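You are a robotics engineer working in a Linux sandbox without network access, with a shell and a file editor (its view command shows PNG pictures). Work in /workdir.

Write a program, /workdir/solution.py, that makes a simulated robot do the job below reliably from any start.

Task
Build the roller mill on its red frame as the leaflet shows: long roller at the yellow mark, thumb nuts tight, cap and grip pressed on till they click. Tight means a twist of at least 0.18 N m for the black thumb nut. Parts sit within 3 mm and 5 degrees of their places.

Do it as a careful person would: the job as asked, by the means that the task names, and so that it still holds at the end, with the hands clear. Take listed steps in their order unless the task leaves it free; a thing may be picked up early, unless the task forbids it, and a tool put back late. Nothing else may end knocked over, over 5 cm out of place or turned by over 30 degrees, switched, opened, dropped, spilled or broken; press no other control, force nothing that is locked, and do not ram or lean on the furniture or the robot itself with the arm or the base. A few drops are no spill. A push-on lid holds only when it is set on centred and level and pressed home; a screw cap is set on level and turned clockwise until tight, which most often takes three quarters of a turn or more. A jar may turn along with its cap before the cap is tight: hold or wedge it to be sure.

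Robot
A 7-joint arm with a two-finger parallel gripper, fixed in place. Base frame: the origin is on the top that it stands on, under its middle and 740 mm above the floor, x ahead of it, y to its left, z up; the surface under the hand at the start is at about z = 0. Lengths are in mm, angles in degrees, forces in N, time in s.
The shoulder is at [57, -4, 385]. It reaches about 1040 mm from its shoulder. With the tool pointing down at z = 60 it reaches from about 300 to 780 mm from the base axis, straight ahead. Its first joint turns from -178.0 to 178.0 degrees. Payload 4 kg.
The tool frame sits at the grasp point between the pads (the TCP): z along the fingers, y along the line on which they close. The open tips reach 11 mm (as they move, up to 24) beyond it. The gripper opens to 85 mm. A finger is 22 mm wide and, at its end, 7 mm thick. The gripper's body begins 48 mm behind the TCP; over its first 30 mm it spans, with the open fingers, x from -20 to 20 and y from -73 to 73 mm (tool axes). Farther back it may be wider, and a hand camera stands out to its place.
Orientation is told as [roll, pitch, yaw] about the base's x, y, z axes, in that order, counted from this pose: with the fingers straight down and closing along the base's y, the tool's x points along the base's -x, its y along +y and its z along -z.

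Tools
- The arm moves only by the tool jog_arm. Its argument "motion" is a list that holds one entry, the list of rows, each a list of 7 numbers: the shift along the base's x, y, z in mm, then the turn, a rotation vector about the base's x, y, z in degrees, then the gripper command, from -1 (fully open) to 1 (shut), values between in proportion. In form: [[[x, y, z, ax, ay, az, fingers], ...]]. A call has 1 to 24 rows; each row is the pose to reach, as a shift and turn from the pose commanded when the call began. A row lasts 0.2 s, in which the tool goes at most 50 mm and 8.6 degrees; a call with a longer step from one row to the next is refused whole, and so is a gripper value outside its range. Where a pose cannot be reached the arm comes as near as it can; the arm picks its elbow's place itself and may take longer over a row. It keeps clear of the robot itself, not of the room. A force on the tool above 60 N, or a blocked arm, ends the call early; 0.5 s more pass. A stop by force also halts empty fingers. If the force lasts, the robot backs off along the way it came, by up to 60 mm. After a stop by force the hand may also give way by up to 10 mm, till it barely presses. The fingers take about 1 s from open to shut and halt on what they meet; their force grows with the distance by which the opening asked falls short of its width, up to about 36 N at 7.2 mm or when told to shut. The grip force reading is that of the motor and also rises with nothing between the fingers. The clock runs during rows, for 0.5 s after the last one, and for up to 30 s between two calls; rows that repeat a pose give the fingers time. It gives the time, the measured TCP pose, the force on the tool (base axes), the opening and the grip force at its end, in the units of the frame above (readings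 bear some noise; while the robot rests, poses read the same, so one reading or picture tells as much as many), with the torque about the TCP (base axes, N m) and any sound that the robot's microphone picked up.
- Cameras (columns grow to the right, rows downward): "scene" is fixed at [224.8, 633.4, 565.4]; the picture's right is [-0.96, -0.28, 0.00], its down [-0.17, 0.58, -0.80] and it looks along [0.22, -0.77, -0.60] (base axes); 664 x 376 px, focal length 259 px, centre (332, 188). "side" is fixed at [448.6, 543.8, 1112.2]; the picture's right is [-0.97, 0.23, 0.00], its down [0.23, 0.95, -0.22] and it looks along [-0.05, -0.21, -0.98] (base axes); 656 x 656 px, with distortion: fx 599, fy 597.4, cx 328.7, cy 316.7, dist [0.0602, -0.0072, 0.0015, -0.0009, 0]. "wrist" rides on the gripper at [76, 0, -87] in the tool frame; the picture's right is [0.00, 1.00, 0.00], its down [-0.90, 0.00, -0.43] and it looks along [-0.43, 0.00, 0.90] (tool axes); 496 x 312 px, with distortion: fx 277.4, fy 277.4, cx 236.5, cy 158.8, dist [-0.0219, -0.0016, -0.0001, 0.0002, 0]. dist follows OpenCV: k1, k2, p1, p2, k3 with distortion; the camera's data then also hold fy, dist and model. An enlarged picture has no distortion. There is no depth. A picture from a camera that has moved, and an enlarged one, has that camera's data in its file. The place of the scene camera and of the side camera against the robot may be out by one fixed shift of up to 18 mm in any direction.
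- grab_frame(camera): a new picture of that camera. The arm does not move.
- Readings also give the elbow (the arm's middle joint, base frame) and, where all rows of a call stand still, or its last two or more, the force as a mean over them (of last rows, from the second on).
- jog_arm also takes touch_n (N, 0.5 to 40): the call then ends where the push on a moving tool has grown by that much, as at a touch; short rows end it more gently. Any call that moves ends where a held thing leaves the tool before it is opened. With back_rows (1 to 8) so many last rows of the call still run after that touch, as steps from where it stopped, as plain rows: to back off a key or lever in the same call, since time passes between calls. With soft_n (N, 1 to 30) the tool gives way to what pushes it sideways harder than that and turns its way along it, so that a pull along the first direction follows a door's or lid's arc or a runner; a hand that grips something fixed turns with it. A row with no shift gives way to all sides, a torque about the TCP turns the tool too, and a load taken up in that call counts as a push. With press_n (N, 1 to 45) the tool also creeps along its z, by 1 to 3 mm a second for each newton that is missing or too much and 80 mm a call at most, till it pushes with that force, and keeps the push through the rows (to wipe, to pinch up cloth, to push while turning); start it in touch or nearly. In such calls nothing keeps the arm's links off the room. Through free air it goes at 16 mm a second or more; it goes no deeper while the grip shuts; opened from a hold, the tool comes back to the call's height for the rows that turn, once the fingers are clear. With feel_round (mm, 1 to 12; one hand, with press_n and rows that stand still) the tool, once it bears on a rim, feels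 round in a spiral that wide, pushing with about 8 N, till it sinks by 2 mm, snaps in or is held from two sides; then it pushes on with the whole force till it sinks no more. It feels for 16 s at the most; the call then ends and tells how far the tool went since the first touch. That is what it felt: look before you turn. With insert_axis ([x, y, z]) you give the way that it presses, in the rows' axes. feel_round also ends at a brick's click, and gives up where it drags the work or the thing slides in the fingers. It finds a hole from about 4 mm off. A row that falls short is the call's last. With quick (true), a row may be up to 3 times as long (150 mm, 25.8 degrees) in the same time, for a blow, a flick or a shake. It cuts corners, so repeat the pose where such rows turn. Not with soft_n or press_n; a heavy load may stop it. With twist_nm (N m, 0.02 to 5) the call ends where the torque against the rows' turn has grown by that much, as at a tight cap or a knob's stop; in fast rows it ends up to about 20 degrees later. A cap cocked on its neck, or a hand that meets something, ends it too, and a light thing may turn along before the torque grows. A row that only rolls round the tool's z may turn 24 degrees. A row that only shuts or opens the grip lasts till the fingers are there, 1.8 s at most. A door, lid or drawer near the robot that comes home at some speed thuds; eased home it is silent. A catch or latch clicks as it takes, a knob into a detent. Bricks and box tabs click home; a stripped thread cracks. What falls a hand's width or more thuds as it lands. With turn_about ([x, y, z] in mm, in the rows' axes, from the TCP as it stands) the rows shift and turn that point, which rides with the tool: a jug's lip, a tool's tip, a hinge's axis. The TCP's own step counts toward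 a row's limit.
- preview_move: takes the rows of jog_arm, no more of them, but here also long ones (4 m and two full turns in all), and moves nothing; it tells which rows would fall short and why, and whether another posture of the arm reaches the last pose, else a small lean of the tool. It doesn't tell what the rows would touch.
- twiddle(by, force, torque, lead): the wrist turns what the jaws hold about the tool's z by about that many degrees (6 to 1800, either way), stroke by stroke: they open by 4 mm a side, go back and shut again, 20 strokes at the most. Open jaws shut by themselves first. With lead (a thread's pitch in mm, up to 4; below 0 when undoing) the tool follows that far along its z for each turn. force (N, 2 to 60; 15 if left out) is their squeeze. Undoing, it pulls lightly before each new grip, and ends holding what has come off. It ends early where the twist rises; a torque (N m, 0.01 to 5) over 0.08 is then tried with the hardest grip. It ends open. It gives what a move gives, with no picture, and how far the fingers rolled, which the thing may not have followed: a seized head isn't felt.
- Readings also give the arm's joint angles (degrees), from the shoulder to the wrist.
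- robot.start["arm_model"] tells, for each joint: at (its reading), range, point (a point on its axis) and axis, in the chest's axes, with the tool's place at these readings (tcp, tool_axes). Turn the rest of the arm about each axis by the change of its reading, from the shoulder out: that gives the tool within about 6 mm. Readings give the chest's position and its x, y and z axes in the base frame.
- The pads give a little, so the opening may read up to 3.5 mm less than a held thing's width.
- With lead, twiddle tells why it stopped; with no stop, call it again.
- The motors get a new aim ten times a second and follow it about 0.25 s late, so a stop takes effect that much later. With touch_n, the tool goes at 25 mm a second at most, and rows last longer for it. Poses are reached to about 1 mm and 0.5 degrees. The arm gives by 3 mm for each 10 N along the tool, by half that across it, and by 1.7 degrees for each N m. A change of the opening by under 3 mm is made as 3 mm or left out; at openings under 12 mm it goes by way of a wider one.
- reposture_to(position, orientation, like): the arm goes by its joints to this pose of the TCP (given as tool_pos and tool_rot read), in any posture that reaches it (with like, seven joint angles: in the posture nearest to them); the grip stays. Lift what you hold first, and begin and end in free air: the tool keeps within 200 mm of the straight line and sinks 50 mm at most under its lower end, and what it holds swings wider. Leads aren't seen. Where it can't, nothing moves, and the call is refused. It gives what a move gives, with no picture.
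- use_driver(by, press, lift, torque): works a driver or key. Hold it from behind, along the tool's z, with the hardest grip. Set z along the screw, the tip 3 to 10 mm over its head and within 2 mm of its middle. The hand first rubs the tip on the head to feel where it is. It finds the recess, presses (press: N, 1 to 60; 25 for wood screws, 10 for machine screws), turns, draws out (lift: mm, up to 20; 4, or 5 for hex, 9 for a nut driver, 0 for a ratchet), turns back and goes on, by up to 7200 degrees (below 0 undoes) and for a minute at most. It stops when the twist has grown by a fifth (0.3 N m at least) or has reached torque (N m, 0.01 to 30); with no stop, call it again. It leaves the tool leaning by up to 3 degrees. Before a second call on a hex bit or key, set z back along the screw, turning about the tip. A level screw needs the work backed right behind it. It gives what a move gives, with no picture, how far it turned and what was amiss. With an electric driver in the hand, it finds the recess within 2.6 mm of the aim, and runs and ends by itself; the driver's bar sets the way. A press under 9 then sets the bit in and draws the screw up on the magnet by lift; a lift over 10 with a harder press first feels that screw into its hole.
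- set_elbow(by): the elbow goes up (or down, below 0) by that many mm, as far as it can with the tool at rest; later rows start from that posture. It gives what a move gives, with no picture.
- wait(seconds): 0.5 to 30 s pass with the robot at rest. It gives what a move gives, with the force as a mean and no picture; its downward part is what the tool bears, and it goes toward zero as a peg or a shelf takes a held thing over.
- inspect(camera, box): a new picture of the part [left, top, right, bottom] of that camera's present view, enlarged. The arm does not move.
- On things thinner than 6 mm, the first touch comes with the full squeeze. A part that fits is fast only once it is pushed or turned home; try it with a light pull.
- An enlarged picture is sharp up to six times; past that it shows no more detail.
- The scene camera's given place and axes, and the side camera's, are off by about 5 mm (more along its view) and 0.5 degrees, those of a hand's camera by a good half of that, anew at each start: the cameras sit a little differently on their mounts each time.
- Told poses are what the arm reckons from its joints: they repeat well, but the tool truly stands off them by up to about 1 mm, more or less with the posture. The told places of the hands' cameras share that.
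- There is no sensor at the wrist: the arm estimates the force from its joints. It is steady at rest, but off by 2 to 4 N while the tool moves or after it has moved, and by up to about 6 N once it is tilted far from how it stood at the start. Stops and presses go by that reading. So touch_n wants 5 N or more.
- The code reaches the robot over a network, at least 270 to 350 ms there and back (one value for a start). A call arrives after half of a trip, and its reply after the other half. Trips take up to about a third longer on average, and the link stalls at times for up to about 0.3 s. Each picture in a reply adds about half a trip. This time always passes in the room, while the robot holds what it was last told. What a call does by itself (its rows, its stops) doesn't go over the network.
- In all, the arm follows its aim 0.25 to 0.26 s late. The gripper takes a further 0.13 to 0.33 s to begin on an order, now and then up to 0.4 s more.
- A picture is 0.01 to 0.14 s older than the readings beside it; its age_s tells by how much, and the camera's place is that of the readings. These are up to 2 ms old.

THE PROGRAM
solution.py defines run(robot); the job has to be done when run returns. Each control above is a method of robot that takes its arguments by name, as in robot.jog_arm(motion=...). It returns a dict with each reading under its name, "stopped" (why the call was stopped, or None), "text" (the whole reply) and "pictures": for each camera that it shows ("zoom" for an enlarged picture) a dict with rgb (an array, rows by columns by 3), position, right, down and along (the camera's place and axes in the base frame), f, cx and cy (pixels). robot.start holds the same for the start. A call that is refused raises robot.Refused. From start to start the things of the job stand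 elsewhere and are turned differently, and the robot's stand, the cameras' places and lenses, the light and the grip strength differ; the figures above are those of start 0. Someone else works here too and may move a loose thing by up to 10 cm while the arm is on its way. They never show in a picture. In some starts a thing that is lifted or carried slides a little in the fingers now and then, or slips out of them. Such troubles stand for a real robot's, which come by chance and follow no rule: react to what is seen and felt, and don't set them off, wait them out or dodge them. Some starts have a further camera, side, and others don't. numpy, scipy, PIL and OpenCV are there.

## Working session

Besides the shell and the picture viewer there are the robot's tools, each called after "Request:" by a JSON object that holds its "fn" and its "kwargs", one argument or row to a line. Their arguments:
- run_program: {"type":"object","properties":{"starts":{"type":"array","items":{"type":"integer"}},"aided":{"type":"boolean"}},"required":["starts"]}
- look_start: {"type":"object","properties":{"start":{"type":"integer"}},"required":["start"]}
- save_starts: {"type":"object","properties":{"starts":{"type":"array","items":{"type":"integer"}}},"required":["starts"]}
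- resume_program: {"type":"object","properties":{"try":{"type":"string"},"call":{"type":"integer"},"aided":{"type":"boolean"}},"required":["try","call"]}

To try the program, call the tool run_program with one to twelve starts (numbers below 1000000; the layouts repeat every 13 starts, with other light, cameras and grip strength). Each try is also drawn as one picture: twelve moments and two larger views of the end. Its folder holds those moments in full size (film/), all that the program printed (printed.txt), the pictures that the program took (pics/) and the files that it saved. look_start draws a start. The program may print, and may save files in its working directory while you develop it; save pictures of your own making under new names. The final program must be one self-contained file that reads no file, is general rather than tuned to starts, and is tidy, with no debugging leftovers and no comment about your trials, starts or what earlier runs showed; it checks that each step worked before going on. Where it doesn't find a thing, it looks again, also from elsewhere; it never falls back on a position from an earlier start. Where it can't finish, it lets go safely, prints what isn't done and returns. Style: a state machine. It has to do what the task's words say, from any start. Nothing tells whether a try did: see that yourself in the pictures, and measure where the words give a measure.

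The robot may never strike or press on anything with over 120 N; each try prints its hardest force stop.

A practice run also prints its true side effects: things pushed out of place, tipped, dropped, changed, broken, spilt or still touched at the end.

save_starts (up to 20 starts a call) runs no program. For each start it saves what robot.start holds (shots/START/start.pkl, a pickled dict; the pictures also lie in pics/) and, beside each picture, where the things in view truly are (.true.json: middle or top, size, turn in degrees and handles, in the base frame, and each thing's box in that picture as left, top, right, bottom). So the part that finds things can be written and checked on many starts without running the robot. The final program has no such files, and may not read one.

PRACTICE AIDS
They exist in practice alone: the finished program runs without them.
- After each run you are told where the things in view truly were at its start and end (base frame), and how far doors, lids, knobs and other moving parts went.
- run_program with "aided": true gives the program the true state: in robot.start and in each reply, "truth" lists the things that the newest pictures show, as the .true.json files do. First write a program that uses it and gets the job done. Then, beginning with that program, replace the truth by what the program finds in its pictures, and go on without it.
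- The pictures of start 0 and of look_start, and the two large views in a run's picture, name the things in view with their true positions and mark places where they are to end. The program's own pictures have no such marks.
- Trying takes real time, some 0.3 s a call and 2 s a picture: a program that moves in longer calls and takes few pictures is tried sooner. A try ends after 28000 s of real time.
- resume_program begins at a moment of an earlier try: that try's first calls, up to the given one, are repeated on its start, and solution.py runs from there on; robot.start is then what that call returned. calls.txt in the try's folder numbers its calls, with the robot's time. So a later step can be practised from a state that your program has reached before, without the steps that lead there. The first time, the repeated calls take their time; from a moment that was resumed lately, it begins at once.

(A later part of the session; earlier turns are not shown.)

```bash
cd /workdir && wc -l src/* && cat src/l_job*
```

```text
   108 src/a_geometry.py
   136 src/b_shape.py
   204 src/c_models.py
   191 src/d_fit.py
    56 src/e_kin.py
   106 src/f_world.py
   243 src/g_arm.py
   388 src/h_find.py
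   315 src/i_plan.py
    38 src/j_steps.py
   105 src/k_mill.py
   422 src/l_job.py
  2312 total
# ---------------------------------------------------------------- the state machine

SEARCH_HEIGHT = 380.0
TOUCH = 8.0
SEATED = 2.5  # a part that stops no higher than this above its seat has gone in
HEXAGON_PLAY, SHAFT_PLAY = 4.0, 1.0
CRANK_TOLERANCE = 2.0
TWISTS = (4, -4, 0, 9, -9, 15, -15, 22, -22, 30)  # tried in turn on a hexagon; 0 stands for feeling round
NUT_TWIST, NUT_PITCH, NUT_START, NUT_TURNS = 0.3, 1.25, 6.5, 6
MOST_TROUBLES = 12  # in one step


class State(Enum):
    FIND_ROOM = auto()
    FIND_PARTS = auto()
    PLAN = auto()
    DRAG = auto()
    TAKE = auto()
    PUT_DOWN = auto()
    FIT = auto()
    PRESS_HOME = auto()
    CHECK = auto()
    REVIEW = auto()
    RECOVER = auto()
    FINISH = auto()
    DONE = auto()


class Job:
    def __init__(self, robot):
        self.robot, self.world = robot, World()
        self.arm = Arm(robot, self.world)
        self.camera = Camera(robot, self.arm)
        self.finder = Finder(robot, self.world, self.arm, self.camera)
        self.mill = Mill(self.world, self.camera, self.finder)
        self.planner = Planner(self.world)
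        self.step = self.mill.next_step()
        self.move = self.focus = None

    def run(self):
        state = State.FIND_ROOM
        state = restore(self, state)  #D
        while state is not State.DONE:
            note("STATE", state.name, self.step.name)  #D
            mark(self, state)  #D
            try:
                state = getattr(self, state.name.lower())()
            except (Trouble, self.robot.Refused) as trouble:
                note("TROUBLE", trouble)  #D
                print(f"{self.step.name}: {trouble}")
                self.step.troubles += 1
                state = State.DONE if state is State.FINISH else State.RECOVER if self.step.troubles < MOST_TROUBLES else State.FINISH
        undone = [step.name for step in self.mill.steps if step.thing is None]
        print("Not done: " + ", ".join(undone) if undone else "The mill is built.")

    # ---- the states

    def find_room(self):
        """Finds the frame and the leaflet, and calibrates the hand camera."""
        world, finder = self.world, self.finder
        self.arm.line(shift(z=max(0, SEARCH_HEIGHT - self.arm.pose[2, 3])) @ self.arm.aim)
        if not finder.survey(finder.table_in_scene(), lambda view: finder.find_board(FRAME, view), lambda: world.one(FRAME)):
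            raise Trouble("the frame was not found")
        finder.find_leaflet(finder.calibrate())
        self.focus = self.mill.frame.middle
        return State.FIND_PARTS

    def find_parts(self):
        """Searches until every part is known, so that none is knocked over unseen."""
        world, finder, missing = self.world, self.finder, self.mill.missing
        if missing():
            self.arm.grip(WIDE_OPEN)
        if any(kind in missing() for kind, _ in TRAY_PLACES):
            finder.check_tray()
        if not world.one(TRAY):
            beside = apply(self.mill.frame.pose, (280, 0, 0))
            if not finder.survey(beside, lambda view: finder.find_board(TRAY, view), lambda: world.one(TRAY)):
                raise Trouble("the tray was not found")
            world.things += [Thing(kind, world.one(TRAY).pose @ shift(*at)) for kind, at in TRAY_PLACES if kind in missing()]
        for slant in (8, 28):
            finder.survey(self.focus, lambda view: finder.find_parts(view, missing), lambda: not missing(), slant)
        finder.search_tops(self.focus, missing)
        world.unknown_below = 0.0
        return State.PLAN

    def plan(self):
        """Chooses the part for the next step and the way to take it."""
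        if self.mill.next_step() is None:
            return State.REVIEW
        self.step = self.mill.next_step()
        self.move = self.planner.plan(self.step, self.mill.seats(self.step))
        if self.move is None:
            self.planner.failed.clear()
            self.finder.mistaken = self.world.loose(self.step.kind)
            for thing in self.finder.mistaken:
                self.lose(thing)
            self.step.troubles += 2
            raise Trouble(f"there is no {self.step.kind.name} that the hand can take")
        note("  plan", self.move.thing.kind.name, self.move.thing.middle, "tilt", self.move.thing.tilt, "lean", angle_between(self.move.reach.pose[:3, 2], -UP), "stage" if self.move.stage else "direct", self.planner.care)  #D
        return State.DRAG if self.move.hold is None else State.TAKE

    def drag(self):
        """Draws a part that the fingers can't get round to where they can."""
        arm, move = self.arm, self.move
        if not self.approach(move.reach):
            return State.PLAN
        self.planner.failed.append(move.reach.pose)
        if arm.line(shift(z=5) @ move.reach.pose, 4, touch_n=10):
            arm.line(shift(z=-4) @ move.reach.pose, 1, touch_n=7)
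        arm.line(shift(*(move.way_out - move.reach.pose)[:3, 3] - 0.5 * UP) @ arm.aim, 3.5, touch_n=25)
        arm.line(shift(z=20) @ arm.aim, 4, touch_n=25)
        move.thing.pose = shift(*(arm.pose - move.reach.pose)[:3, 3] * (1, 1, 0)) @ move.thing.pose
        self.lose(move.thing)
        self.back_off()
        self.step.troubles += 1
        return State.FIND_PARTS if self.step.troubles < MOST_TROUBLES else State.FINISH

    def take(self):
        """Looks at the part from close by, grips it and lifts it."""
        arm, move, thing, reach = self.arm, self.move, self.move.thing, self.move.reach
        if not self.approach(reach):
            return State.PLAN
        before = copy(thing)
        if not self.finder.refit(thing):
            self.lose(thing)
            raise Trouble(f"the {thing.kind.name} is no longer there")
        if norm(thing.corners - before.corners).max() > 6:
            return State.PLAN
        change = thing.pose @ inverse(before.pose)
        arm.go(change @ reach.gate)
        if not arm.line(change @ reach.pose, 4, touch_n=10) and apart(arm.pose, change @ reach.pose) > 1.5:
            self.planner.failed.append(reach.pose)
            raise Trouble("the fingers met something")
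        arm.grip(0)
        if not move.width - 4.5 < arm.gap < move.width + 2:
            raise Trouble("the fingers did not close on the part")
        arm.load, arm.hold = thing, shift(*(inverse(arm.pose) @ change @ reach.pose)[:3, 3] * (1, 0, 1)) @ move.hold
        arm.go(change @ move.way_out, 4, touch_n=15)
        self.look_at_load()
        return State.PUT_DOWN if move.stage else State.FIT

    def put_down(self):
        """Sets the part down on the table, to take it again in a better way."""
        arm = self.arm
        for stage in chain(filter(None, [self.move.stage]), self.planner.stages(arm.load)):
            reach = self.carry(stage, STAGE_HEIGHT)
            if reach:
                break
        else:
            raise Trouble("there is no place to put the part down")
        target = nearest(stage, arm.load.pose)
        hand = target @ inverse(arm.hold)
        arm.go(shift(z=8) @ hand, 4, touch_n=12)
        arm.line(shift(z=max(-0.5, 0.7 - lowest_tip(hand, arm.gap)) - 8) @ arm.aim, 1, touch_n=6)
        thing = self.let_go(reach, target)
        self.step.troubles += 0.5
        if thing.tilt > 10:
            self.lose(thing)
        return State.FIND_PARTS if self.step.troubles < MOST_TROUBLES else State.FINISH

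    def fit(self):
        """Carries the part to the mill, lines it up by sight and puts it in place."""
        arm, mill, step = self.arm, self.mill, self.step
        reach = self.carry(mill.seats(step), step.entry + LOOK_HEIGHT, step.sweep)
        if not reach:
            return State.PUT_DOWN
        mill.refit()
        mill.sight(step)
        seat = nearest(mill.seats(step), arm.load.pose)
        arm.settle(seat @ shift(z=step.entry + 5) @ inverse(arm.hold))
        self.camera.look(apply(seat, step.kind.corners * (1, 1, 0) + UP * step.entry), 15)  #D
        way = {NUT: self.screw_on, GEAR: self.mesh, CRANK: self.set_crank, CAP: self.push_on, GRIP: self.push_on}
        seat = way[step.kind](seat) if step.kind in way else self.lower(seat, reach.drop)
        step.thing = self.let_go(reach, seat)
        step.thing.loose = False
        return State.PRESS_HOME if step.kind in (CAP, GRIP) and not arm.heard_click else State.CHECK

    def press_home(self):
        """Presses with the shut fingertips on a push fit that has not clicked yet."""
        arm, step = self.arm, self.step
        top = apply(step.thing.pose, UP * step.kind.size[2])
        arm.go(shift(z=max(0, top[2] + 20 - lowest_tip(arm.pose, 0))) @ arm.aim, 4)
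        arm.grip(0)
        above = shift(*top - apply(arm.pose, UP * (tip(0) + 20))) @ arm.aim
        arm.go(above, 4, touch_n=12)
        arm.line(shift(z=-20) @ above, 1.5, touch_n=TOUCH)
        clicked = arm.press(-UP, (15, 25, 35, 44))
        arm.go(shift(z=30) @ above, 4)
        arm.grip(self.move.reach.opening)
        if not clicked:
            step.thing.loose, step.thing = True, None
            raise Trouble("no click was heard")
        return State.CHECK

    def check(self):
        """Makes sure by sight that the part is in place, and that the panels stand straight before the plate covers them."""
        mill = self.mill
        before_plate = mill.next_step() and mill.next_step().kind is PLATE
        for step in [self.step] + [step for step in mill.steps if step.kind is PANEL and before_plate]:
            thing = step.thing
            sightings = [mill.sighting(thing)]
            for turn in (120, 240):
                if not sightings[-1][0] and self.camera.go_see(thing.middle, 240, 25, self.camera.facing() + turn):
                    mill.refit()
                    sightings.append(mill.sighting(thing))
            sits, thing.pose, match = max(sightings, key=lambda sighting: sighting[::2])
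            if not sits:
                thing.loose, step.thing = True, None
                if match < SEEN:
                    self.lose(thing)
                raise Trouble(f"the {step.name} does not sit in its place")
        return State.PLAN

    def review(self):
        """Measures how the crank of the finished mill points, and turns it by its grip if it is off."""
        arm, mill = self.arm, self.mill
        (crank,), (grip,) = mill.built(CRANK), mill.built(GRIP)
        self.camera.go_see(crank.middle, 240, 25, bearing(crank.pose[:3, 0]) + 90)
        mill.refit()
        pose, match = mill.wobble_fit(self.camera.look(crank.corners, 12), crank)
        note("  review", match, mill.crank_error(pose), angle_between(pose[:3, 2], UP))  #D
        if match < SEEN or abs(mill.crank_error(pose)) < CRANK_TOLERANCE:
            return State.FINISH
        crank.pose, grip.pose = pose, pose @ inverse(crank.pose) @ grip.pose
        self.move = self.planner.move(grip, [grip.pose], STAGE_HEIGHT, 8)
        if self.move is None or not self.approach(self.move.reach):
            raise Trouble("the crank could not be turned to its place")
        turn = turned_about(np.eye(4), pose[:3, 3], spin(z=-mill.crank_error(pose)))
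        arm.go(self.move.reach.pose, 4, touch_n=10)
        arm.grip(0)
        arm.load, arm.hold = grip, inverse(arm.pose) @ grip.pose
        arm.go(turn @ arm.aim, 1)
        crank.pose = turn @ crank.pose
        self.let_go(self.move.reach, grip.pose)
        self.step.troubles += 2
        return State.REVIEW if self.step.troubles < MOST_TROUBLES else State.FINISH

    def recover(self):
        """Gets the hand clear after a trouble, and goes on from what is still known."""
        self.get_clear()
        if self.arm.load:
            return State.FIT if self.step.troubles % 3 < 2 and not self.move.stage else State.PUT_DOWN
        return State.FIND_ROOM if self.focus is None else State.FIND_PARTS

    def finish(self):
        """Leaves nothing in the hand, and the hand clear of everything."""
        arm = self.arm
        self.get_clear()
        if arm.load:
            if not any(self.carry(stage, STAGE_HEIGHT) for stage in self.planner.stages(arm.load)):
                print(f"The {arm.load.kind.name} is set down where it is.")
            arm.line(shift(z=-arm.load.corners[:, 2].min()) @ arm.aim, 3, touch_n=6)
            arm.grip(arm.gap + 12)
            arm.load = None
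        arm.line(shift(z=60) @ arm.aim, 4, touch_n=15)
        self.camera.look()  #D
        return State.DONE

    # ---- handling a part

    def approach(self, reach):
        """Goes to the gate of a reach, which is left out of later plans if there is no way to it."""
        if not self.arm.load:
            self.arm.grip(reach.opening)
        if self.arm.travel(reach.gate, reach.joints):
            return True
        self.planner.failed.append(reach.pose)
        return False

    def look_at_load(self):
        """Measures how the part sits in the fingers."""
        if self.arm.gap < self.move.width - 4.5:
            raise Trouble("the part slipped out of the fingers")
        self.finder.refit_load()

    def carry(self, targets, height, sweep=(0,)):
        """Brings the load over one of the targets; gives the planned reach, or None if this hold serves for none."""
        arm = self.arm
        for _ in range(6):
            hold = arm.hold
            reach = self.planner.placing_as_held(arm.load, hold, self.move.width, targets, height, sweep)
            if reach is None:
                break
            if self.approach(reach):
                self.look_at_load()
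                if apart(hold, arm.hold) < 1.5:
                    return reach
        return None

    def let_go(self, reach, pose):
        """Leaves the load at this pose, and gives it."""
        arm, thing = self.arm, self.arm.load
        arm.grip(reach.opening)
        arm.load, thing.pose = None, pose
        arm.line(shift(z=reach.gate[2, 3] - arm.aim[2, 3]) @ arm.aim, 4, touch_n=15)
        self.back_off()
        return thing

    def lose(self, thing):
        self.world.things.remove(thing)
        self.world.unknown_below = thing.kind.size.max() + 30
        self.focus = thing.middle

    def back_off(self):
        """Draws the hand, and what it holds, up or back to where it has room; tells whether nothing held it back."""
        arm, world, places = self.arm, self.world, []
        for way in (UP,) if arm.load else (UP, -arm.pose[:3, 2]):
            most = -np.inf
            for far in range(0, 300, 6):
                points = apply(shift(*way * far) @ arm.pose, arm.outline())
                room = world.clearance(points, (arm.load,), table=False)
                if most > 1 and room < min(most, 6) - 1:
                    break
                most = max(most, room)
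                places.append((way * far, min(room, points[:, 2].min() - world.unknown_below) - far / 100))
        way = max(places, key=lambda place: place[1])[0]
        return not way.any() or arm.line(shift(*way) @ arm.aim, 4, touch_n=20)

    def get_clear(self):
        """Keeps a part that is still held and comes free, and lets go of anything else."""
        arm = self.arm
        arm.ease_off()
        if arm.load and arm.load.loose:
            if arm.gap < self.move.width - 4.5:
                self.lose(arm.load)
            elif self.back_off():
                return
        arm.load = None
        if arm.opening == 0 and arm.gap > 2:
            arm.grip(arm.gap + 10)
        self.back_off()

    # ---- putting a part in place; each way gives the pose in which the part ends

    def height(self, seat):
        return (self.arm.load.pose - seat)[:3, 3] @ seat[:3, 2]

    def sink(self, seat, above):
        """Lowers the load till it is this far above its seat or catches; tells whether it got there."""
        arm = self.arm
        arm.line(shift(*seat[:3, 2] * (above - self.height(seat))) @ arm.aim, 1.5, touch_n=TOUCH)
        note("  lowered to", arm.load.pose[:3, 3] - seat[:3, 3], "above", above, "F", arm.force)  #D
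        if arm.gap < self.move.width - 4.5:
            raise Trouble("the part slipped out of the fingers")
        return self.height(seat) < above + SEATED

    def lower(self, seat, above):
        """Lowers the load; where it catches, it is turned a little, or feels round for the way in."""
        arm = self.arm
        if self.sink(seat, above):
            return seat
        for twist in {GEAR: TWISTS, CRANK: TWISTS, GRIP: ()}.get(arm.load.kind, (0, 0)):
            turned = seat @ spin(z=twist)
            if twist:
                arm.go(turned @ shift(z=self.height(seat) + 2) @ inverse(arm.hold), 2)
            else:
                arm.jog(np.zeros((2, 6)), press_n=TOUCH, feel_round=3, insert_axis=(-seat[:3, 2]).tolist())
                arm.aim = arm.pose
            if self.sink(turned, above):
                return turned if twist else nearest([seat @ spin(z=turn) for turn in (0, -4)], arm.load.pose)
        raise Trouble("the part would not go in")

    def turn_shaft(self, seat, turn, overshoot=0.0):
        """Turns a roller by the part that sits on its hexagon."""
        arm, roller = self.arm, self.mill.carrier(self.step)
        note("  turn shaft by", turn)  #D
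        for angle in filter(None, (turn + overshoot, -overshoot)):
            arm.go(turned_about(arm.aim, seat[:3, 3], spin(z=angle)), 2)
        roller.pose = roller.pose @ spin(z=turn)
        return seat @ spin(z=turn)

    def mesh(self, seat):
        """Slips a gear half onto its shaft, turns it to suit the crank or the other gear, and lowers it."""
        mill = self.mill
        seat = self.lower(seat, 10.5)
        others = mill.built(GEAR)
        turn = wrap(15 - mill.yaw(others[0].pose) - mill.yaw(seat), 30) if others else wrap(CRANK_TURN - 30 - mill.yaw(seat), 60)
        seat, apart_by = self.turn_shaft(seat, turn, np.sign(turn) * HEXAGON_PLAY), np.eye(4)
        if others:
            apart_by = shift(*SHAFT_PLAY * unit((seat - others[0].pose)[:3, 3]))
            self.arm.settle(apart_by @ seat @ shift(z=10.5) @ inverse(self.arm.hold))
        return inverse(apart_by) @ self.lower(apart_by @ seat, 0)

    def set_crank(self, seat):
        seat = self.lower(seat, 0)
        return self.turn_shaft(seat, -self.mill.crank_error(seat))

    def screw(self, seat, way):
        """Turns a nut on (1) or off (-1) till something stops that; gives the turns made and what stopped it."""
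        arm, rolled, stopped = self.arm, 0.0, None
        while not stopped and rolled < 2 * 360 * NUT_TURNS:
            reply = self.robot.twiddle(by=way * 1080, force=20, torque=NUT_TWIST * (1 if way > 0 else 2), lead=way * NUT_PITCH)
            stopped, rolled = arm.read(reply), rolled + max(abs(reply["fingers rolled"]), 90)
            arm.aim, arm.opening = arm.pose, arm.gap if way > 0 else 0
            note("  nut now at", arm.load.pose[:3, 3] - seat[:3, 3], rolled)  #D
            arm.line(shift(*(seat - arm.load.pose)[:3, 3] * (1, 1, 0)) @ arm.aim, 1)
        return rolled / 360, stopped or ""

    def screw_on(self, seat):
        """Sets a nut on its rod and turns it till the twist shows that it is tight."""
        self.lower(seat, NUT_START)
        turns, stopped = self.screw(seat, 1)
        if "torque asked" in stopped and turns > 0.7 * NUT_TURNS:
            return seat
        self.screw(seat, -1)
        raise Trouble("the nut did not run down and tighten")

    def push_on(self, seat):
        """Sets a push fit on its pin and presses as hard as the fingers' hold allows; the crank is then levelled by its grip."""
        arm, carrier = self.arm, self.mill.carrier(self.step)
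        arm.heard_click = False
        self.lower(seat, 2)
        arm.press(-seat[:3, 2], (10, 14, 19))
        if carrier.kind is CRANK and self.finder.refit_load():
            carrier.pose = self.mill.crank_place()
            arm.go(nearest(self.mill.seats(self.step), seat) @ inverse(arm.hold), 1)
        return self.mill.seats(self.step)[0]


def run(robot):
    robot = Counted(robot)  #D
    Job(robot).run()
```

```bash
cd /workdir && cat src/k_mill*
```

```text
# ---------------------------------------------------------------- the mill as it grows

SEEN = 0.3  # the least match of a part that others partly hide
PLAY = {PANEL: (2.2, 2.5), CRANK: (6, 7), GRIP: (9, 9), CAP: (5, 5)}  # how far a part may stand off and lean while the work goes on
WOBBLES = {PANEL: [spin(y=lean) for lean in (0, -3, 3)],
           CAP: [shift(x, y) for x, y in product((0, -2, 2), repeat=2)],
           CRANK: [spin(z=turn) @ spin(y=sag) for turn, sag in product(steps(-12, 12, 3), (0, -2.5, 2.5))],
           GRIP: [turned_about(np.eye(4), (-CRANK_PIN, 0, -9), spin(y=sag, z=turn)) for turn, sag in product((0, -3, 3), (0, 3, 6))]}


class Mill:
    def __init__(self, world, camera, finder):
        self.world, self.camera, self.finder = world, camera, finder
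        self.steps = leaflet_steps()

    @property
    def frame(self):
        return self.world.one(FRAME)

    def next_step(self):
        return next((step for step in self.steps if step.thing is None), None)

    def built(self, kind):
        return [step.thing for step in self.steps if step.kind is kind and step.thing]

    def missing(self):
        """The kinds of which too few are known."""
        return [kind for kind in dict.fromkeys(step.kind for step in self.steps)
                if len(self.world.all(kind)) < sum(step.kind is kind for step in self.steps)]

    def carrier(self, step):
        return step.carrier.thing if step.carrier else self.frame

    def seats(self, step):
        """The poses in which a step's part is in place. The grip is held so that it can swing with the dipping crank."""
        seat = self.carrier(step).pose @ shift(*step.at) @ spin(z=30 * (step.kind is CRANK))
        if step.kind is CRANK:
            return [min((seat @ spin(z=turn) for turn in range(0, 360, 60)), key=lambda pose: abs(self.crank_error(pose)))]
        turns = (0, -15, 15, 165, 180, 195) if step.kind is GRIP else range(0, 360, step.kind.period or 15)
        return [seat @ spin(z=turn) for turn in turns]

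    def yaw(self, pose):
        return bearing((inverse(self.frame.pose) @ pose)[:3, 0])

    def crank_error(self, pose):
        return wrap(self.yaw(pose) - CRANK_TURN)

    def crank_place(self):
        """The crank's pose when it lies level and points as the leaflet shows."""
        seat = self.seats(next(step for step in self.steps if step.kind is CRANK))[0]
        return seat @ spin(z=-self.crank_error(seat))

    def move_by(self, change):
        for thing in [self.frame] + [step.thing for step in self.steps if step.thing]:
            thing.pose = change @ thing.pose

    def refit(self):
        """Finds the mill anew from where the hand stands, as the arm's own error differs from place to place."""
        top = [self.frame, *self.built(PLATE)][-1]
        view = self.camera.look(top.corners, 8)
        pose, match = locate([view], top.kind.shape, top.pose, (1, 1, 0.7, 0, 0, 0.3), self.world.blockers(top), COARSE[1:])
        note("  mill", view.number, "match", match, "by", (pose - top.pose)[:3, 3], rotvec(pose @ inverse(top.pose))[2], "z", pose[2, 3])  #D
        if match > SEEN:
            self.move_by(pose @ inverse(top.pose))

    def sight(self, step):
        """Looks closely at the hole, slot or pin that takes a step's part."""
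        carrier, seat = self.carrier(step), self.seats(step)[0]
        if carrier.kind is CRANK:
            pose, match = self.wobble_fit(self.camera.look(carrier.corners, 12), carrier)
        elif step.kind is CAP:
            view, blockers = self.camera.look(apply(carrier.pose, CRANKED_END.points), 14, 7), self.world.blockers(carrier, *self.built(CRANK))
            pose, match = locate([view], CRANKED_END, slide(view, CRANKED_END, carrier.pose, 4, blockers, 2.0)[1], (1, 1, 0, 0, 0, 0), blockers)
        elif carrier.kind in SHAFT_ENDS:
            pose, match = self.finder.shaft_end(carrier, (1, 1, 0, 0, 0, 6))
        else:
            view = self.camera.look(apply(seat, step.kind.corners * (1, 1, 0) + UP * step.entry), 8, 7)
            pose, match = locate([view], carrier.kind.shape, carrier.pose, (0.5, 0.5, 0, 0, 0, 0), self.world.blockers(carrier), COARSE[1:])
        note("  sight", len(_LOG["views"]) - 1, carrier.kind.name, "match", match, "by", (pose - carrier.pose)[:3, 3], rotvec(pose @ inverse(carrier.pose))[2])  #D
        if match > SEEN and carrier is self.frame:
            self.move_by(pose @ inverse(carrier.pose))
        elif match > SEEN:
            carrier.pose = pose

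    def wobble_fit(self, view, thing):
        """The pose and match of a part that is in place, or nearly: it may stand high, and some can lean or turn."""
        ways = WOBBLES.get(thing.kind, [np.eye(4)])
        starts = [thing.pose @ shift(z=high) @ way for high, way in product((0, 4), ways)]
        spread, blockers = (0.5, 0.5, 0.7, 0.3, 1 if thing.kind in WOBBLES else 0.3, 3), self.world.blockers(thing)
        fits = [locate([view], thing.kind.shape, start, spread, blockers, COARSE[1:], start) for start in starts]
        return best((pose, match - 0.02 * (pose - thing.pose)[2, 3]) for pose, match in fits)

    def sighting(self, thing):
        """Where a picture shows a part that has been put in place: (whether it sits there, pose, match)."""
        view, kind = self.camera.look(thing.corners, 8), thing.kind
        pose, match = self.wobble_fit(view, thing)
        off, lean = apply(pose, kind.middle) - thing.middle, angle_between(pose[:3, 2], thing.pose[:3, 2])
        note("  check", view.number, kind.name, "match", match, "by", off, rotvec(inverse(thing.pose) @ pose))  #D
        most_off, most_lean = PLAY.get(kind, (2.2, 5))
        sits = match > SEEN and norm(off[:2]) < most_off and off[2] < 3 and lean < most_lean
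        if sits and kind not in (CRANK, GRIP, CAP):
            pose = locate([view], kind.shape, thing.pose, (0.3, 0.3, 0, 0, 0, 3), self.world.blockers(thing), COARSE[1:])[0]
        return sits, pose, match
```

```bash
cd /workdir && cat src/h_find*
```

```text
# ---------------------------------------------------------------- finding things

SURVEY_DISTANCE = 460.0
GOOD_MATCH = 0.4  # the share of a model's edges that the pictures have to show
FAINT_MATCH, SURE_MATCH = 0.2, 0.62  # between these shares, a new find has to be seen from a second side too
ON_TOP = (3, 3, 0.1, 0, 0, 4)  # how far a resting thing may be from where it is thought to be
COARSE = (8, 6, 4, 3, 2, 1.5, 1.2, 1, 1)


@dataclass
class Find:
    thing: Thing
    score: float
    view: View


def ranked(finds):
    return sorted(finds, key=lambda find: -find.score)


def opened(mask, size):
    return cv2.morphologyEx(mask.astype(np.uint8), cv2.MORPH_OPEN, np.ones((size, size), np.uint8)) > 0


def patches(mask):
    """The connected patches of a mask, largest first."""
    count, labels, stats, _ = cv2.connectedComponentsWithStats(mask.astype(np.uint8))
    return [labels == k for k in sorted(range(1, count), key=lambda k: -stats[k, cv2.CC_STAT_AREA])[:40]]


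def silhouette(view, shape, pose):
    mask = np.zeros(view.size[::-1], np.uint8)
    for hull in shape.hulls:
        cv2.fillConvexPoly(mask, cv2.convexHull(np.rint(view.project(apply(pose, hull))).astype(np.int32)), 1)
    return mask > 0


def lies(kind, rest):
    """The turns about the upright at which a resting thing has to be tried."""
    period = kind.period if abs(rest[2, 2]) > 0.99 else 360
    return steps(0, period, np.clip(420 / norm(kind.size), 3, 14))[:-1] if period else [0]


def in_sight(view, world):
    """The pixels in which a loose thing may show, and those of them that should show the table if none does."""
    bare = ~view.covered(world.blockers() + view.hand, 0)
    return bare | view.covered([(top.kind.shape, top.pose) for top in world.tops()], 0), bare


def likeness(view, sight, thing):
    """How well the colours within a thing's outline suit it, and those round it the table, from 0 to 1."""
    (free, bare), kind, mask = sight, thing.kind, silhouette(view, thing.kind.shape, thing.pose)
    inner = view.blueness[mask & free]
    if len(inner) <= 0.45 * mask.sum() or not view.covers(view.project(thing.corners), -5).all():
        return 0.0
    coloured = np.mean(inner < -0.2) if kind.warm else np.mean(inner > -0.3)
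    if kind.black:
        coloured *= np.mean(view.rgb[mask & free][:, 2] < 0.85 * np.median(view.rgb[..., 2]))
    solid = 1 if kind in MIRRORS else np.mean(inner < 0.3)
    outside = cv2.distanceTransform(np.uint8(~mask), cv2.DIST_L2, 3) * norm(thing.middle - view.eye) / view.focal
    fringe = np.mean((bare & (view.blueness < 0.15))[(outside > 2) & (outside < 5)])
    return np.prod(np.minimum(1, (coloured + 0.25, solid + 0.25, 1.1 - 1.2 * fringe))) * (1 if thing.tilt < 150 else 0.92)


def recognise(view, point, reach, kinds, world):
    """The things that may rest within reach (mm) of where a picture shows a point, best first."""
    blockers, sight, pixel, finds = world.blockers(), in_sight(view, world), view.project(point)[0], []
    for kind, rest in [(kind, rest) for kind in kinds for rest in kind.rests]:
        height = apply(rest, kind.middle)[2]
        levels = {world.level(view.on_level(pixel, height + 14) + reach * heading(a)) for a in range(0, 360, 45)}
        slid = []
        for level, yaw in product(levels | {0.0}, lies(kind, rest)):
            pose = shift(*view.on_level(pixel, level + height) - UP * height) @ spin(z=yaw) @ rest
            score, pose = slide(view, kind.shape, pose, reach + 0.25 * norm(kind.size), blur=2.0)
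            if world.bears(Thing(kind, pose), level):
                slid.append((score, pose))
        for _, pose in sorted(slid, key=lambda pair: -pair[0])[:3]:
            pose, match = locate([view], kind.shape, pose, (2, 2, 0.5, 0, 0, 6), blockers)
            thing = Thing(kind, pose)
            finds.append(Find(thing, match * likeness(view, sight, thing), view))
    return ranked(finds)


def reconsider(finds, second, world):
    """What the finds at one place turn out to be with a picture from a second side; the thing may lean or lie on something."""
    blockers, sight = world.blockers(), in_sight(second, world)

    def fitted(find, pose, spread, bonus):
        pose, match = locate([find.view, second], find.thing.kind.shape, pose, (*spread, 0.7, 0.7, 0.7), blockers, COARSE)
        thing = Thing(find.thing.kind, pose)
        return Find(thing, (match * likeness(second, sight, thing) + bonus) * (thing.corners[:, 2].min() > -3), second)

    resting = ranked(fitted(find, find.thing.pose, ON_TOP, 0) for find in finds)
    if resting[0].score > SURE_MATCH:
        return resting[0]
    leans = [np.eye(4)] + [spin(*lean * heading(a)) for lean, a in product((16, 34), range(0, 360, 45))]
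    slid = [(*triangulate((find.view, second), find.thing.kind.shape, turned_about(find.thing.pose, find.thing.middle, lean),
                          (8, 25), blockers), find) for find, lean in product(finds, leans)]
    leaning = [fitted(find, pose, (3, 3, 3, 6, 6, 6), -0.07) for _, pose, find in sorted(slid, key=lambda each: -each[0])[:14]]
    return ranked(resting + leaning)[0]


class Finder:
    def __init__(self, robot, world, arm, camera):
        self.robot, self.world, self.arm, self.camera = robot, world, arm, camera
        self.blue = 0.4  # the table's blueness
        self.leads = []  # places that are worth a second look
        self.doubtful = []  # for each place, the finds that a second look has yet to bear out
        self.mistaken = []  # things that it did not bear out

    def table_in_scene(self):
        """The middle of the table within the arm's reach, as the fixed camera shows it."""
        view = View(self.robot.start["pictures"]["scene"])
        points = view.ground[opened(view.blueness > 0.22, 5) & ~view.covered(self.world.blockers(), 25)]
        cells = np.unique(np.rint(points[abs(norm(points) - 520) < 220] / 30), axis=0) * 30
        return cells.mean(0) if len(cells) else self.arm.pose[:3, 3] * (1, 1, 0)

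    def overview(self):
        """A wide picture, which also tells how far the table reaches."""
        view = self.camera.look()
        free = ~view.covered(view.hand + self.world.blockers(), 5) & (norm(view.ground - view.eye) < 1200)
        blue = view.blueness[free & (view.blueness > 0.2)]
        if len(blue) > 10000:
            self.blue = float(np.median(blue))
        for patch in patches(opened(free & (view.blueness > 0.65 * self.blue), 5)):
            if patch.sum() > 1500:
                self.world.add_table(view.ground[patch])
        return view

    def unexplained(self, view, odd):
        """Those of the odd pixels that lie within the table's outline and show no known thing."""
        ground = view.ground[::2, ::2]
        outline = self.world.table[:, :2]
        inside = np.ones(ground.shape[:2], bool)
        for a, b in zip(outline, np.roll(outline, -1, axis=0)):
            inside &= (ground[..., :2] - a) @ unit((a[1] - b[1], b[0] - a[0])) > 5
        return opened(odd & inside.repeat(2, 0).repeat(2, 1) & ~view.covered(view.hand + self.world.blockers(), 3.5), 3)

    def survey(self, focus, study, done, slant=8.0):
        """Looks over the table, from the focus outward, and studies each picture until done() holds."""
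        grid = np.array([(x, y, 0.0) for x, y in product(range(-870, 900, 30), repeat=2) if np.hypot(x, y) < 920])
        target, visited, self.leads, pictures = focus * (1, 1, 0), [], [], 0
        while not done() and target is not None and pictures < 20:
            visited.append(target)
            grid = grid[norm(grid - target) > 45]
            if self.camera.go_see(target, SURVEY_DISTANCE, slant):
                view, pictures = self.overview(), pictures + 1
                study(view)
                screens = view.hand + self.world.blockers(*self.world.loose(), *self.world.tops())
                grid = grid[~view.covers(view.project(grid), 30) | (norm(grid - view.eye) > 650)
                            | hidden(screens, grid, view.eye, 8)]
            todo = grid[self.world.inside_table(grid) > 10]
            todo = todo[~hidden([(STAND.shape, np.eye(4))], todo, (0, 0, 1e5))]
            settled = np.array(visited + [thing.middle * (1, 1, 0) for thing in self.world.loose()])
            target = min((lead for lead in self.leads if norm(settled - lead).min() > 40), key=lambda lead: norm(lead - focus), default=None)
            if len(todo) and (target is None or norm(target - focus) > 200):
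                target = todo[np.argmax((norm(todo[:, None] - todo) < 160) @ np.exp(-norm(todo - focus) / 250))]
        return done()

    def find_parts(self, view, kinds):
        """Recognises what stands out from the table in a wide picture; what stays unclear becomes a lead."""
        tensor = view.field(1.0)
        edgy = cv2.dilate(np.uint8(tensor[..., 0] + tensor[..., 1] > 5), np.ones((5, 5), np.uint8)) > 0
        level = cv2.morphologyEx(cv2.GaussianBlur(view.blueness, (0, 0), 2), cv2.MORPH_CLOSE, np.ones((25, 25), np.uint8))
        odd = edgy & (view.blueness < np.maximum(0.25 * self.blue, np.minimum(level, self.blue) - 0.14))
        cut_off = view.covered(view.hand, 7) | ~np.pad(np.ones(view.size[::-1] - 8, bool), 4)
        for _ in range(30):
            patch = next(iter(patches(self.unexplained(view, odd))), None)
            if patch is None or not kinds():
                break
            points = view.on_level(np.argwhere(patch)[:, ::-1], 10)
            area = patch.sum() * (norm(points.mean(0) - view.eye) / view.focal) ** 2
            if area < 90:
                break
            warm = np.mean(view.blueness[patch] < -0.25)
            likely = [kind for kind in kinds() if (warm > 0.15 if kind.warm else warm < 0.7)]
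            if area > 16000 or norm(points.mean(0)) > 930:
                self.world.clutter.extend(points[::len(points) // 30 + 1])
                odd &= ~patch
            elif np.any(patch & cut_off) or not self.consider(self.identify(points, likely)):
                self.leads.append(points.mean(0) * (1, 1, 0))
                odd &= ~patch
        self.confirm(kinds)

    def identify(self, points, kinds):
        """Looks closely at the place of these points; gives the likeliest finds there."""
        finds, reach = [], 0.5 * norm(np.ptp(points, axis=0))
        for small, margin in ((True, 22), (False, 72)):
            sized = [kind for kind in kinds if (kind.size.max() < 50) == small]
            if sized and not (finds and finds[0].score > 0.55):
                finds = ranked(finds + recognise(self.camera.look(points, margin), points.mean(0), reach, sized, self.world))
        note("  identify", finds[0].view.number if finds else None, points.mean(0), [(f.thing.kind.name, round(f.thing.tilt), round(float(f.score), 2)) for f in finds[:9:2]])  #D
        return [find for find in finds if find.score > FAINT_MATCH and not any(
            other.kind is find.thing.kind and norm(other.middle - find.thing.middle) < 12 for other in self.mistaken)][:5]

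    def consider(self, finds):
        """Takes a sure find into the world, and keeps the others for a second look; tells whether there was a sure one."""
        if finds and finds[0].score > SURE_MATCH:
            return self.add(finds[0].thing)
        self.doubtful += [finds] if finds else []
        return False

    def add(self, thing):
        if self.world.holds_something(thing.middle):
            return False
        if thing.kind in SHAFT_ENDS and thing.tilt < 10:
            ends = {kind: self.shaft_end(Thing(kind, thing.pose), (1, 1, 0.5, 0, 0, 6))[1] for kind in SHAFT_ENDS}
            thing.kind = max(ends, key=ends.get)
            note("    ends", list(ends.values()))  #D
        if thing.kind.reversible and thing.tilt > 90:
            thing.pose = thing.upended
        self.world.things.append(thing)
        note("found", thing.kind.name, thing.middle, thing.tilt)  #D
        return True

    def confirm(self, kinds):
        """Looks at the doubtful finds from a second side, the likeliest first, and takes in those that it bears out."""
        doubtful, self.doubtful = sorted(self.doubtful, key=lambda finds: -finds[0].score), []
        for finds in doubtful:
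            finds = [find for find in finds if find.thing.kind in kinds() and not self.world.holds_something(find.thing.middle)]
            place = finds[0].thing.middle if finds else None
            if finds and self.camera.go_see(place, SURVEY_DISTANCE, 25, bearing(place - finds[0].view.eye) + 110):
                second = self.camera.look(finds[0].thing.corners, 28)
                more = recognise(second, place, 15, {find.thing.kind for find in finds}, self.world)[:3]
                find = reconsider(finds + [Find(each.thing, 0, finds[0].view) for each in more], second, self.world)
                note("  second look", finds[0].view.number, second.number, find.thing.kind.name, find.thing.middle, "tilt", find.thing.tilt, "score", find.score, "from", finds[0].score)  #D
                if find.score < GOOD_MATCH or not self.add(find.thing):
                    self.mistaken += [each.thing for each in finds]

    def search_tops(self, focus, kinds):
        """Looks for parts that rest on the mill or the tray, where no blue lies behind them."""
        for top in sorted(self.world.tops(), key=lambda top: norm((top.middle - focus)[:2])):
            if kinds() and self.camera.go_see(top.pose[:3, 3], SURVEY_DISTANCE, 12):
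                low, high = top.kind.shape.blocks[0]
                cells = product(steps(low[0] + 20, high[0] - 20, 60), steps(low[1] + 20, high[1] - 20, 60), [high[2] + 10])
                places = [self.identify(apply(top.pose, np.add(cell, [(-25, -25, 0), (25, 25, 0)])), kinds()) for cell in cells]
                self.doubtful = sorted(filter(None, places), key=lambda finds: -finds[0].score)[:4]
                self.confirm(kinds)

    def shaft_end(self, roller, spread):
        """The pose of a standing roller as the hexagon of its shaft shows it, and the match."""
        shape = SHAFT_ENDS[roller.kind]
        view = self.camera.look(apply(roller.pose, shape.points), 6, 7)
        blockers = self.world.blockers(roller)
        return best(locate([view], shape, roller.pose @ spin(z=yaw), spread, blockers, COARSE[1:]) for yaw in range(-30, 30, 10))

    def refit(self, thing, spread=ON_TOP):
        """Looks at a thing again and corrects its pose; tells whether it is still there."""
        shape, blockers = thing.kind.shape, self.world.blockers(thing)
        view = self.camera.look(thing.corners, 12)
        starts = [thing.pose] + [slide(view, shape, thing.pose @ spin(z=yaw), 9, blockers, 2.0)[1]
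                                 for yaw in (range(-30, 30, 10) if thing.kind is GEAR else [0])]
        pose, match = best(locate([view], shape, start, spread, blockers, COARSE[1:]) for start in starts)
        if 180 in thing.kind.tilts and abs(wrap(thing.tilt, 90)) < 5:
            upended = slide(view, shape, Thing(thing.kind, pose).upended, 9, blockers, 2.0)[1]
            other, other_match = locate([view], shape, upended, spread, blockers, COARSE[1:])
            note("  upended", other_match, "as it is", match)  #D
            if other_match > match + 0.03:
                pose, match = other, other_match
        note("  refit", view.number, thing.kind.name, "match", match, "by", apply(pose, thing.kind.middle) - thing.middle, rotvec(pose @ inverse(thing.pose)))  #D
        if match >= GOOD_MATCH:
            thing.pose = pose
        return match >= GOOD_MATCH

    def refit_load(self):
        """Measures how the load sits in the fingers, also where it has slid or swung; tells whether it is seen."""
        arm, thing = self.arm, self.arm.load
        shape, blockers = thing.kind.shape, self.world.blockers(thing)
        spread = (1.5, 0.4, 0.4, 0.5, 1.5, 4 if thing.kind is GEAR else 1)
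        view = self.camera.look(thing.corners, 8, 7)
        pose, match = locate([view], shape, thing.pose, spread, blockers, COARSE, arm.pose)
        if match < 0.55:
            note("  load poor", view.number, match)  #D
            wide, pads = self.camera.look(thing.corners, 30, 3), shift(z=tip(arm.gap) - 8)
            starts = [arm.pose @ shift(x, 0, z) @ pads @ spin(y=turn) @ inverse(pads) @ arm.hold
                      for x, z, turn in product((0, -4, 4), (0, -4, 4, 8), (0, -5, 5, -10, 10, -16, 16, -24, 24))]
            rough = sorted((locate([wide], shape, start, (3, 0.3, 3, 0.3, 4, 1), blockers, COARSE[:6], arm.pose) for start in starts),
                           key=lambda pair: -pair[1])
            pose, match = best([(pose, match + 0.04)] + [locate([view, wide], shape, start, spread, blockers, COARSE[2:], arm.pose)
                                                         for start, _ in rough[:5]])
        note("  load", view.number, thing.kind.name, "match", match, "by", (apply(pose, thing.kind.middle) - thing.middle) @ arm.pose[:3, :3], rotvec(pose @ inverse(thing.pose)) @ arm.pose[:3, :3], "gap", arm.gap, "F", arm.force[2])  #D
        if match > 0.3:
            thing.pose, arm.hold = pose, inverse(arm.pose) @ pose
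        return match > 0.3

    def find_board(self, kind, view):
        """Looks for the frame or the tray among the large warm patches of a picture."""
        found, spread = [], (5, 5, 5 if kind is FRAME else 0.02, 0, 0, 3)
        for patch in patches(self.unexplained(view, view.blueness < -0.3))[:3]:
            spot = view.on_level(np.argwhere(patch)[:, ::-1].mean(0), 25) * (1, 1, 0)
            if patch.sum() * (norm(spot - view.eye) / view.focal) ** 2 > 9000:
                slid = [slide(view, kind.shape, shift(*spot) @ spin(z=yaw), 90) for yaw in range(0, 360, 3)]
                for _, pose in sorted(slid, key=lambda pair: -pair[0])[:6]:
                    pose = slide(view, kind.shape, pose, 10)[1]
                    found.append(locate([view], kind.shape, pose, spread))
        pose, match = best(found)
        note("board", kind.name, sorted(round(m, 2) for _, m in found))  #D
        if match < 0.4 or not view.covers(view.project(pose[:3, 3]), 30)[0]:
            return None
        close = self.camera.look(apply(pose, kind.corners), 8)
        turns = [locate([close], kind.shape, pose @ spin(z=yaw), spread, reaches=COARSE) for yaw in (0, 180)]
        if kind is FRAME:
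            colours = [sample(close.rgb, close.project(apply(pose, MARK)))[:, 0].mean(0) + 10 for pose, _ in turns]
            pose, match = turns[int(np.argmax([green / blue for _, green, blue in colours]))]
        else:
            pose, match = best(turns)
        note("  close", pose[:3, 3], bearing(pose[:3, 0]), [m for _, m in turns])  #D
        if match < 0.35:
            return None
        self.world.things.append(Thing(kind, pose, loose=False))
        return self.world.things[-1]

    def check_tray(self):
        """Forgets the tray and what stood on it if it is no longer where it was."""
        world, tray = self.world, self.world.one(TRAY)
        if tray and self.camera.go_see(tray.middle, SURVEY_DISTANCE, 12):
            on_it = [thing for thing in world.loose() if world.level(thing.middle) == world.level(tray.middle)]
            if not self.refit(tray):
                world.things = [thing for thing in world.things if thing not in (tray, *on_it)]
                world.unknown_below = 160.0

    def calibrate(self):
        """Finds how the camera sits on the hand, from the finger pads and from the frame seen from all sides.

        Gives the wide pictures that were taken on the way.
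        """
        frame, camera, arm = self.world.one(FRAME), self.camera, self.arm
        pads, frames, wide = [], [], []
        for opening in (66, 24):
            arm.grip(opening)
            shape = pad_sides(arm.gap)
            pads.append([(camera.look(), shape), (camera.look(apply(arm.pose, shape.points), 10), shape)])
            for view, _ in pads[-1]:
                view.hand = []
        arm.grip(WIDE_OPEN)
        for turn in (0, 90, 180, 270):
            if camera.go_see(frame.pose[:3, 3], SURVEY_DISTANCE, 25, bearing(frame.pose[:3, 0]) + turn):
                wide.append(self.overview())
                frames.append([(wide[-1], FRAME.shape), (camera.look(frame.corners, 10), FRAME.shape)])
        camera.correction, frame.pose, match = mounting(pads, frames, camera.mount, frame.pose)
        if match < 0.3:
            raise Trouble("the camera could not be calibrated")
        for view in wide:
            view.correct(camera.correction)
        return wide

    def find_leaflet(self, views):
        """Finds the leaflet behind the frame by its outline against the table."""
        frame = self.world.one(FRAME).pose
        outlines = [view.two_tone(view.blueness > 0.45 * self.blue) for view in views]
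        front = max(outlines, key=lambda view: -view.pose[:3, 2] @ frame[:3, 1])
        seeds = [frame @ shift(x, y) @ spin(z=yaw) @ spin(x=LEAFLET_LEAN)
                 for x, y, yaw in product(range(-160, 161, 80), range(-300, -130, 40), range(-18, 19, 3))]
        slid = sorted((slide(front, LEAFLET.shape, seed, 45, blur=2.5) for seed in seeds), key=lambda pair: -pair[0])
        found = [locate(outlines, LEAFLET.shape, pose, (20, 20, 0, 1, 0, 4), self.world.blockers(), COARSE, frame)
                 for _, pose in slid[:8]]
        pose, match = best(found)
        note("leaflet", (inverse(frame) @ pose)[:3, 3], rotvec(inverse(frame) @ pose), [round(m, 2) for _, m in found])  #D
        if match > 0.15:
            self.world.things.append(Thing(LEAFLET, pose, loose=False))


def mounting(pads, frames, mount, frame_pose):
    """The camera's correction and the frame's pose that agree best with these (wide, enlarged) pairs of pictures."""
    def on_hand(correction):
        return lambda values: inverse(mount @ correction @ nudge(values[:6]))

    def on_table(told, k):
        return lambda values: (inverse(told @ correction @ nudge(values[:6]))
                               @ shift(*values[12 + 3 * k:15 + 3 * k]) @ frame_pose @ nudge(values[6:12]))

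    tries = []
    for start in product(steps(-7.5, 7.5, 3), steps(-6, 6, 3), steps(-10, 10, 5)):
        values, matches = adjust([(*wide, on_hand(shift(*start)), ()) for wide, _ in pads], [3, 3, 3, 0.02, 0.02, 0.05])
        tries.append((np.mean(matches), shift(*start) @ nudge(values)))
    correction = max(tries, key=lambda pair: pair[0])[1]
    note("pads", sorted(round(m, 2) for m, _ in tries)[::-1], correction[:3, 3])  #D
    spread = np.array([0, 0, 0, 0, 0, 0, 6, 6, 6, 0.05, 0.05, 1] + [0.5] * 3 * len(frames)) + 1e-3
    for which, reaches in ((0, COARSE), (0, COARSE[4:]), (1, COARSE[3:])):
        terms = [(*pair[which], on_hand(correction), ()) for pair in pads]
        terms += [(*pair[which], on_table(pair[which][0].told, k), ()) for k, pair in enumerate(frames)]
        values, matches = adjust(terms, spread, reaches)
        correction, frame_pose = correction @ nudge(values[:6]), frame_pose @ nudge(values[6:12])
        spread[:6] = 1, 1, 1, 0.3, 0.3, 0.3
        note("mounting", correction[:3, 3], rotvec(correction), frame_pose[:3, 3], rotvec(frame_pose), np.array(matches), values[12:])  #D
    return correction, frame_pose, min(np.mean(matches[:len(pads)]), np.mean(matches[len(pads):]))
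```

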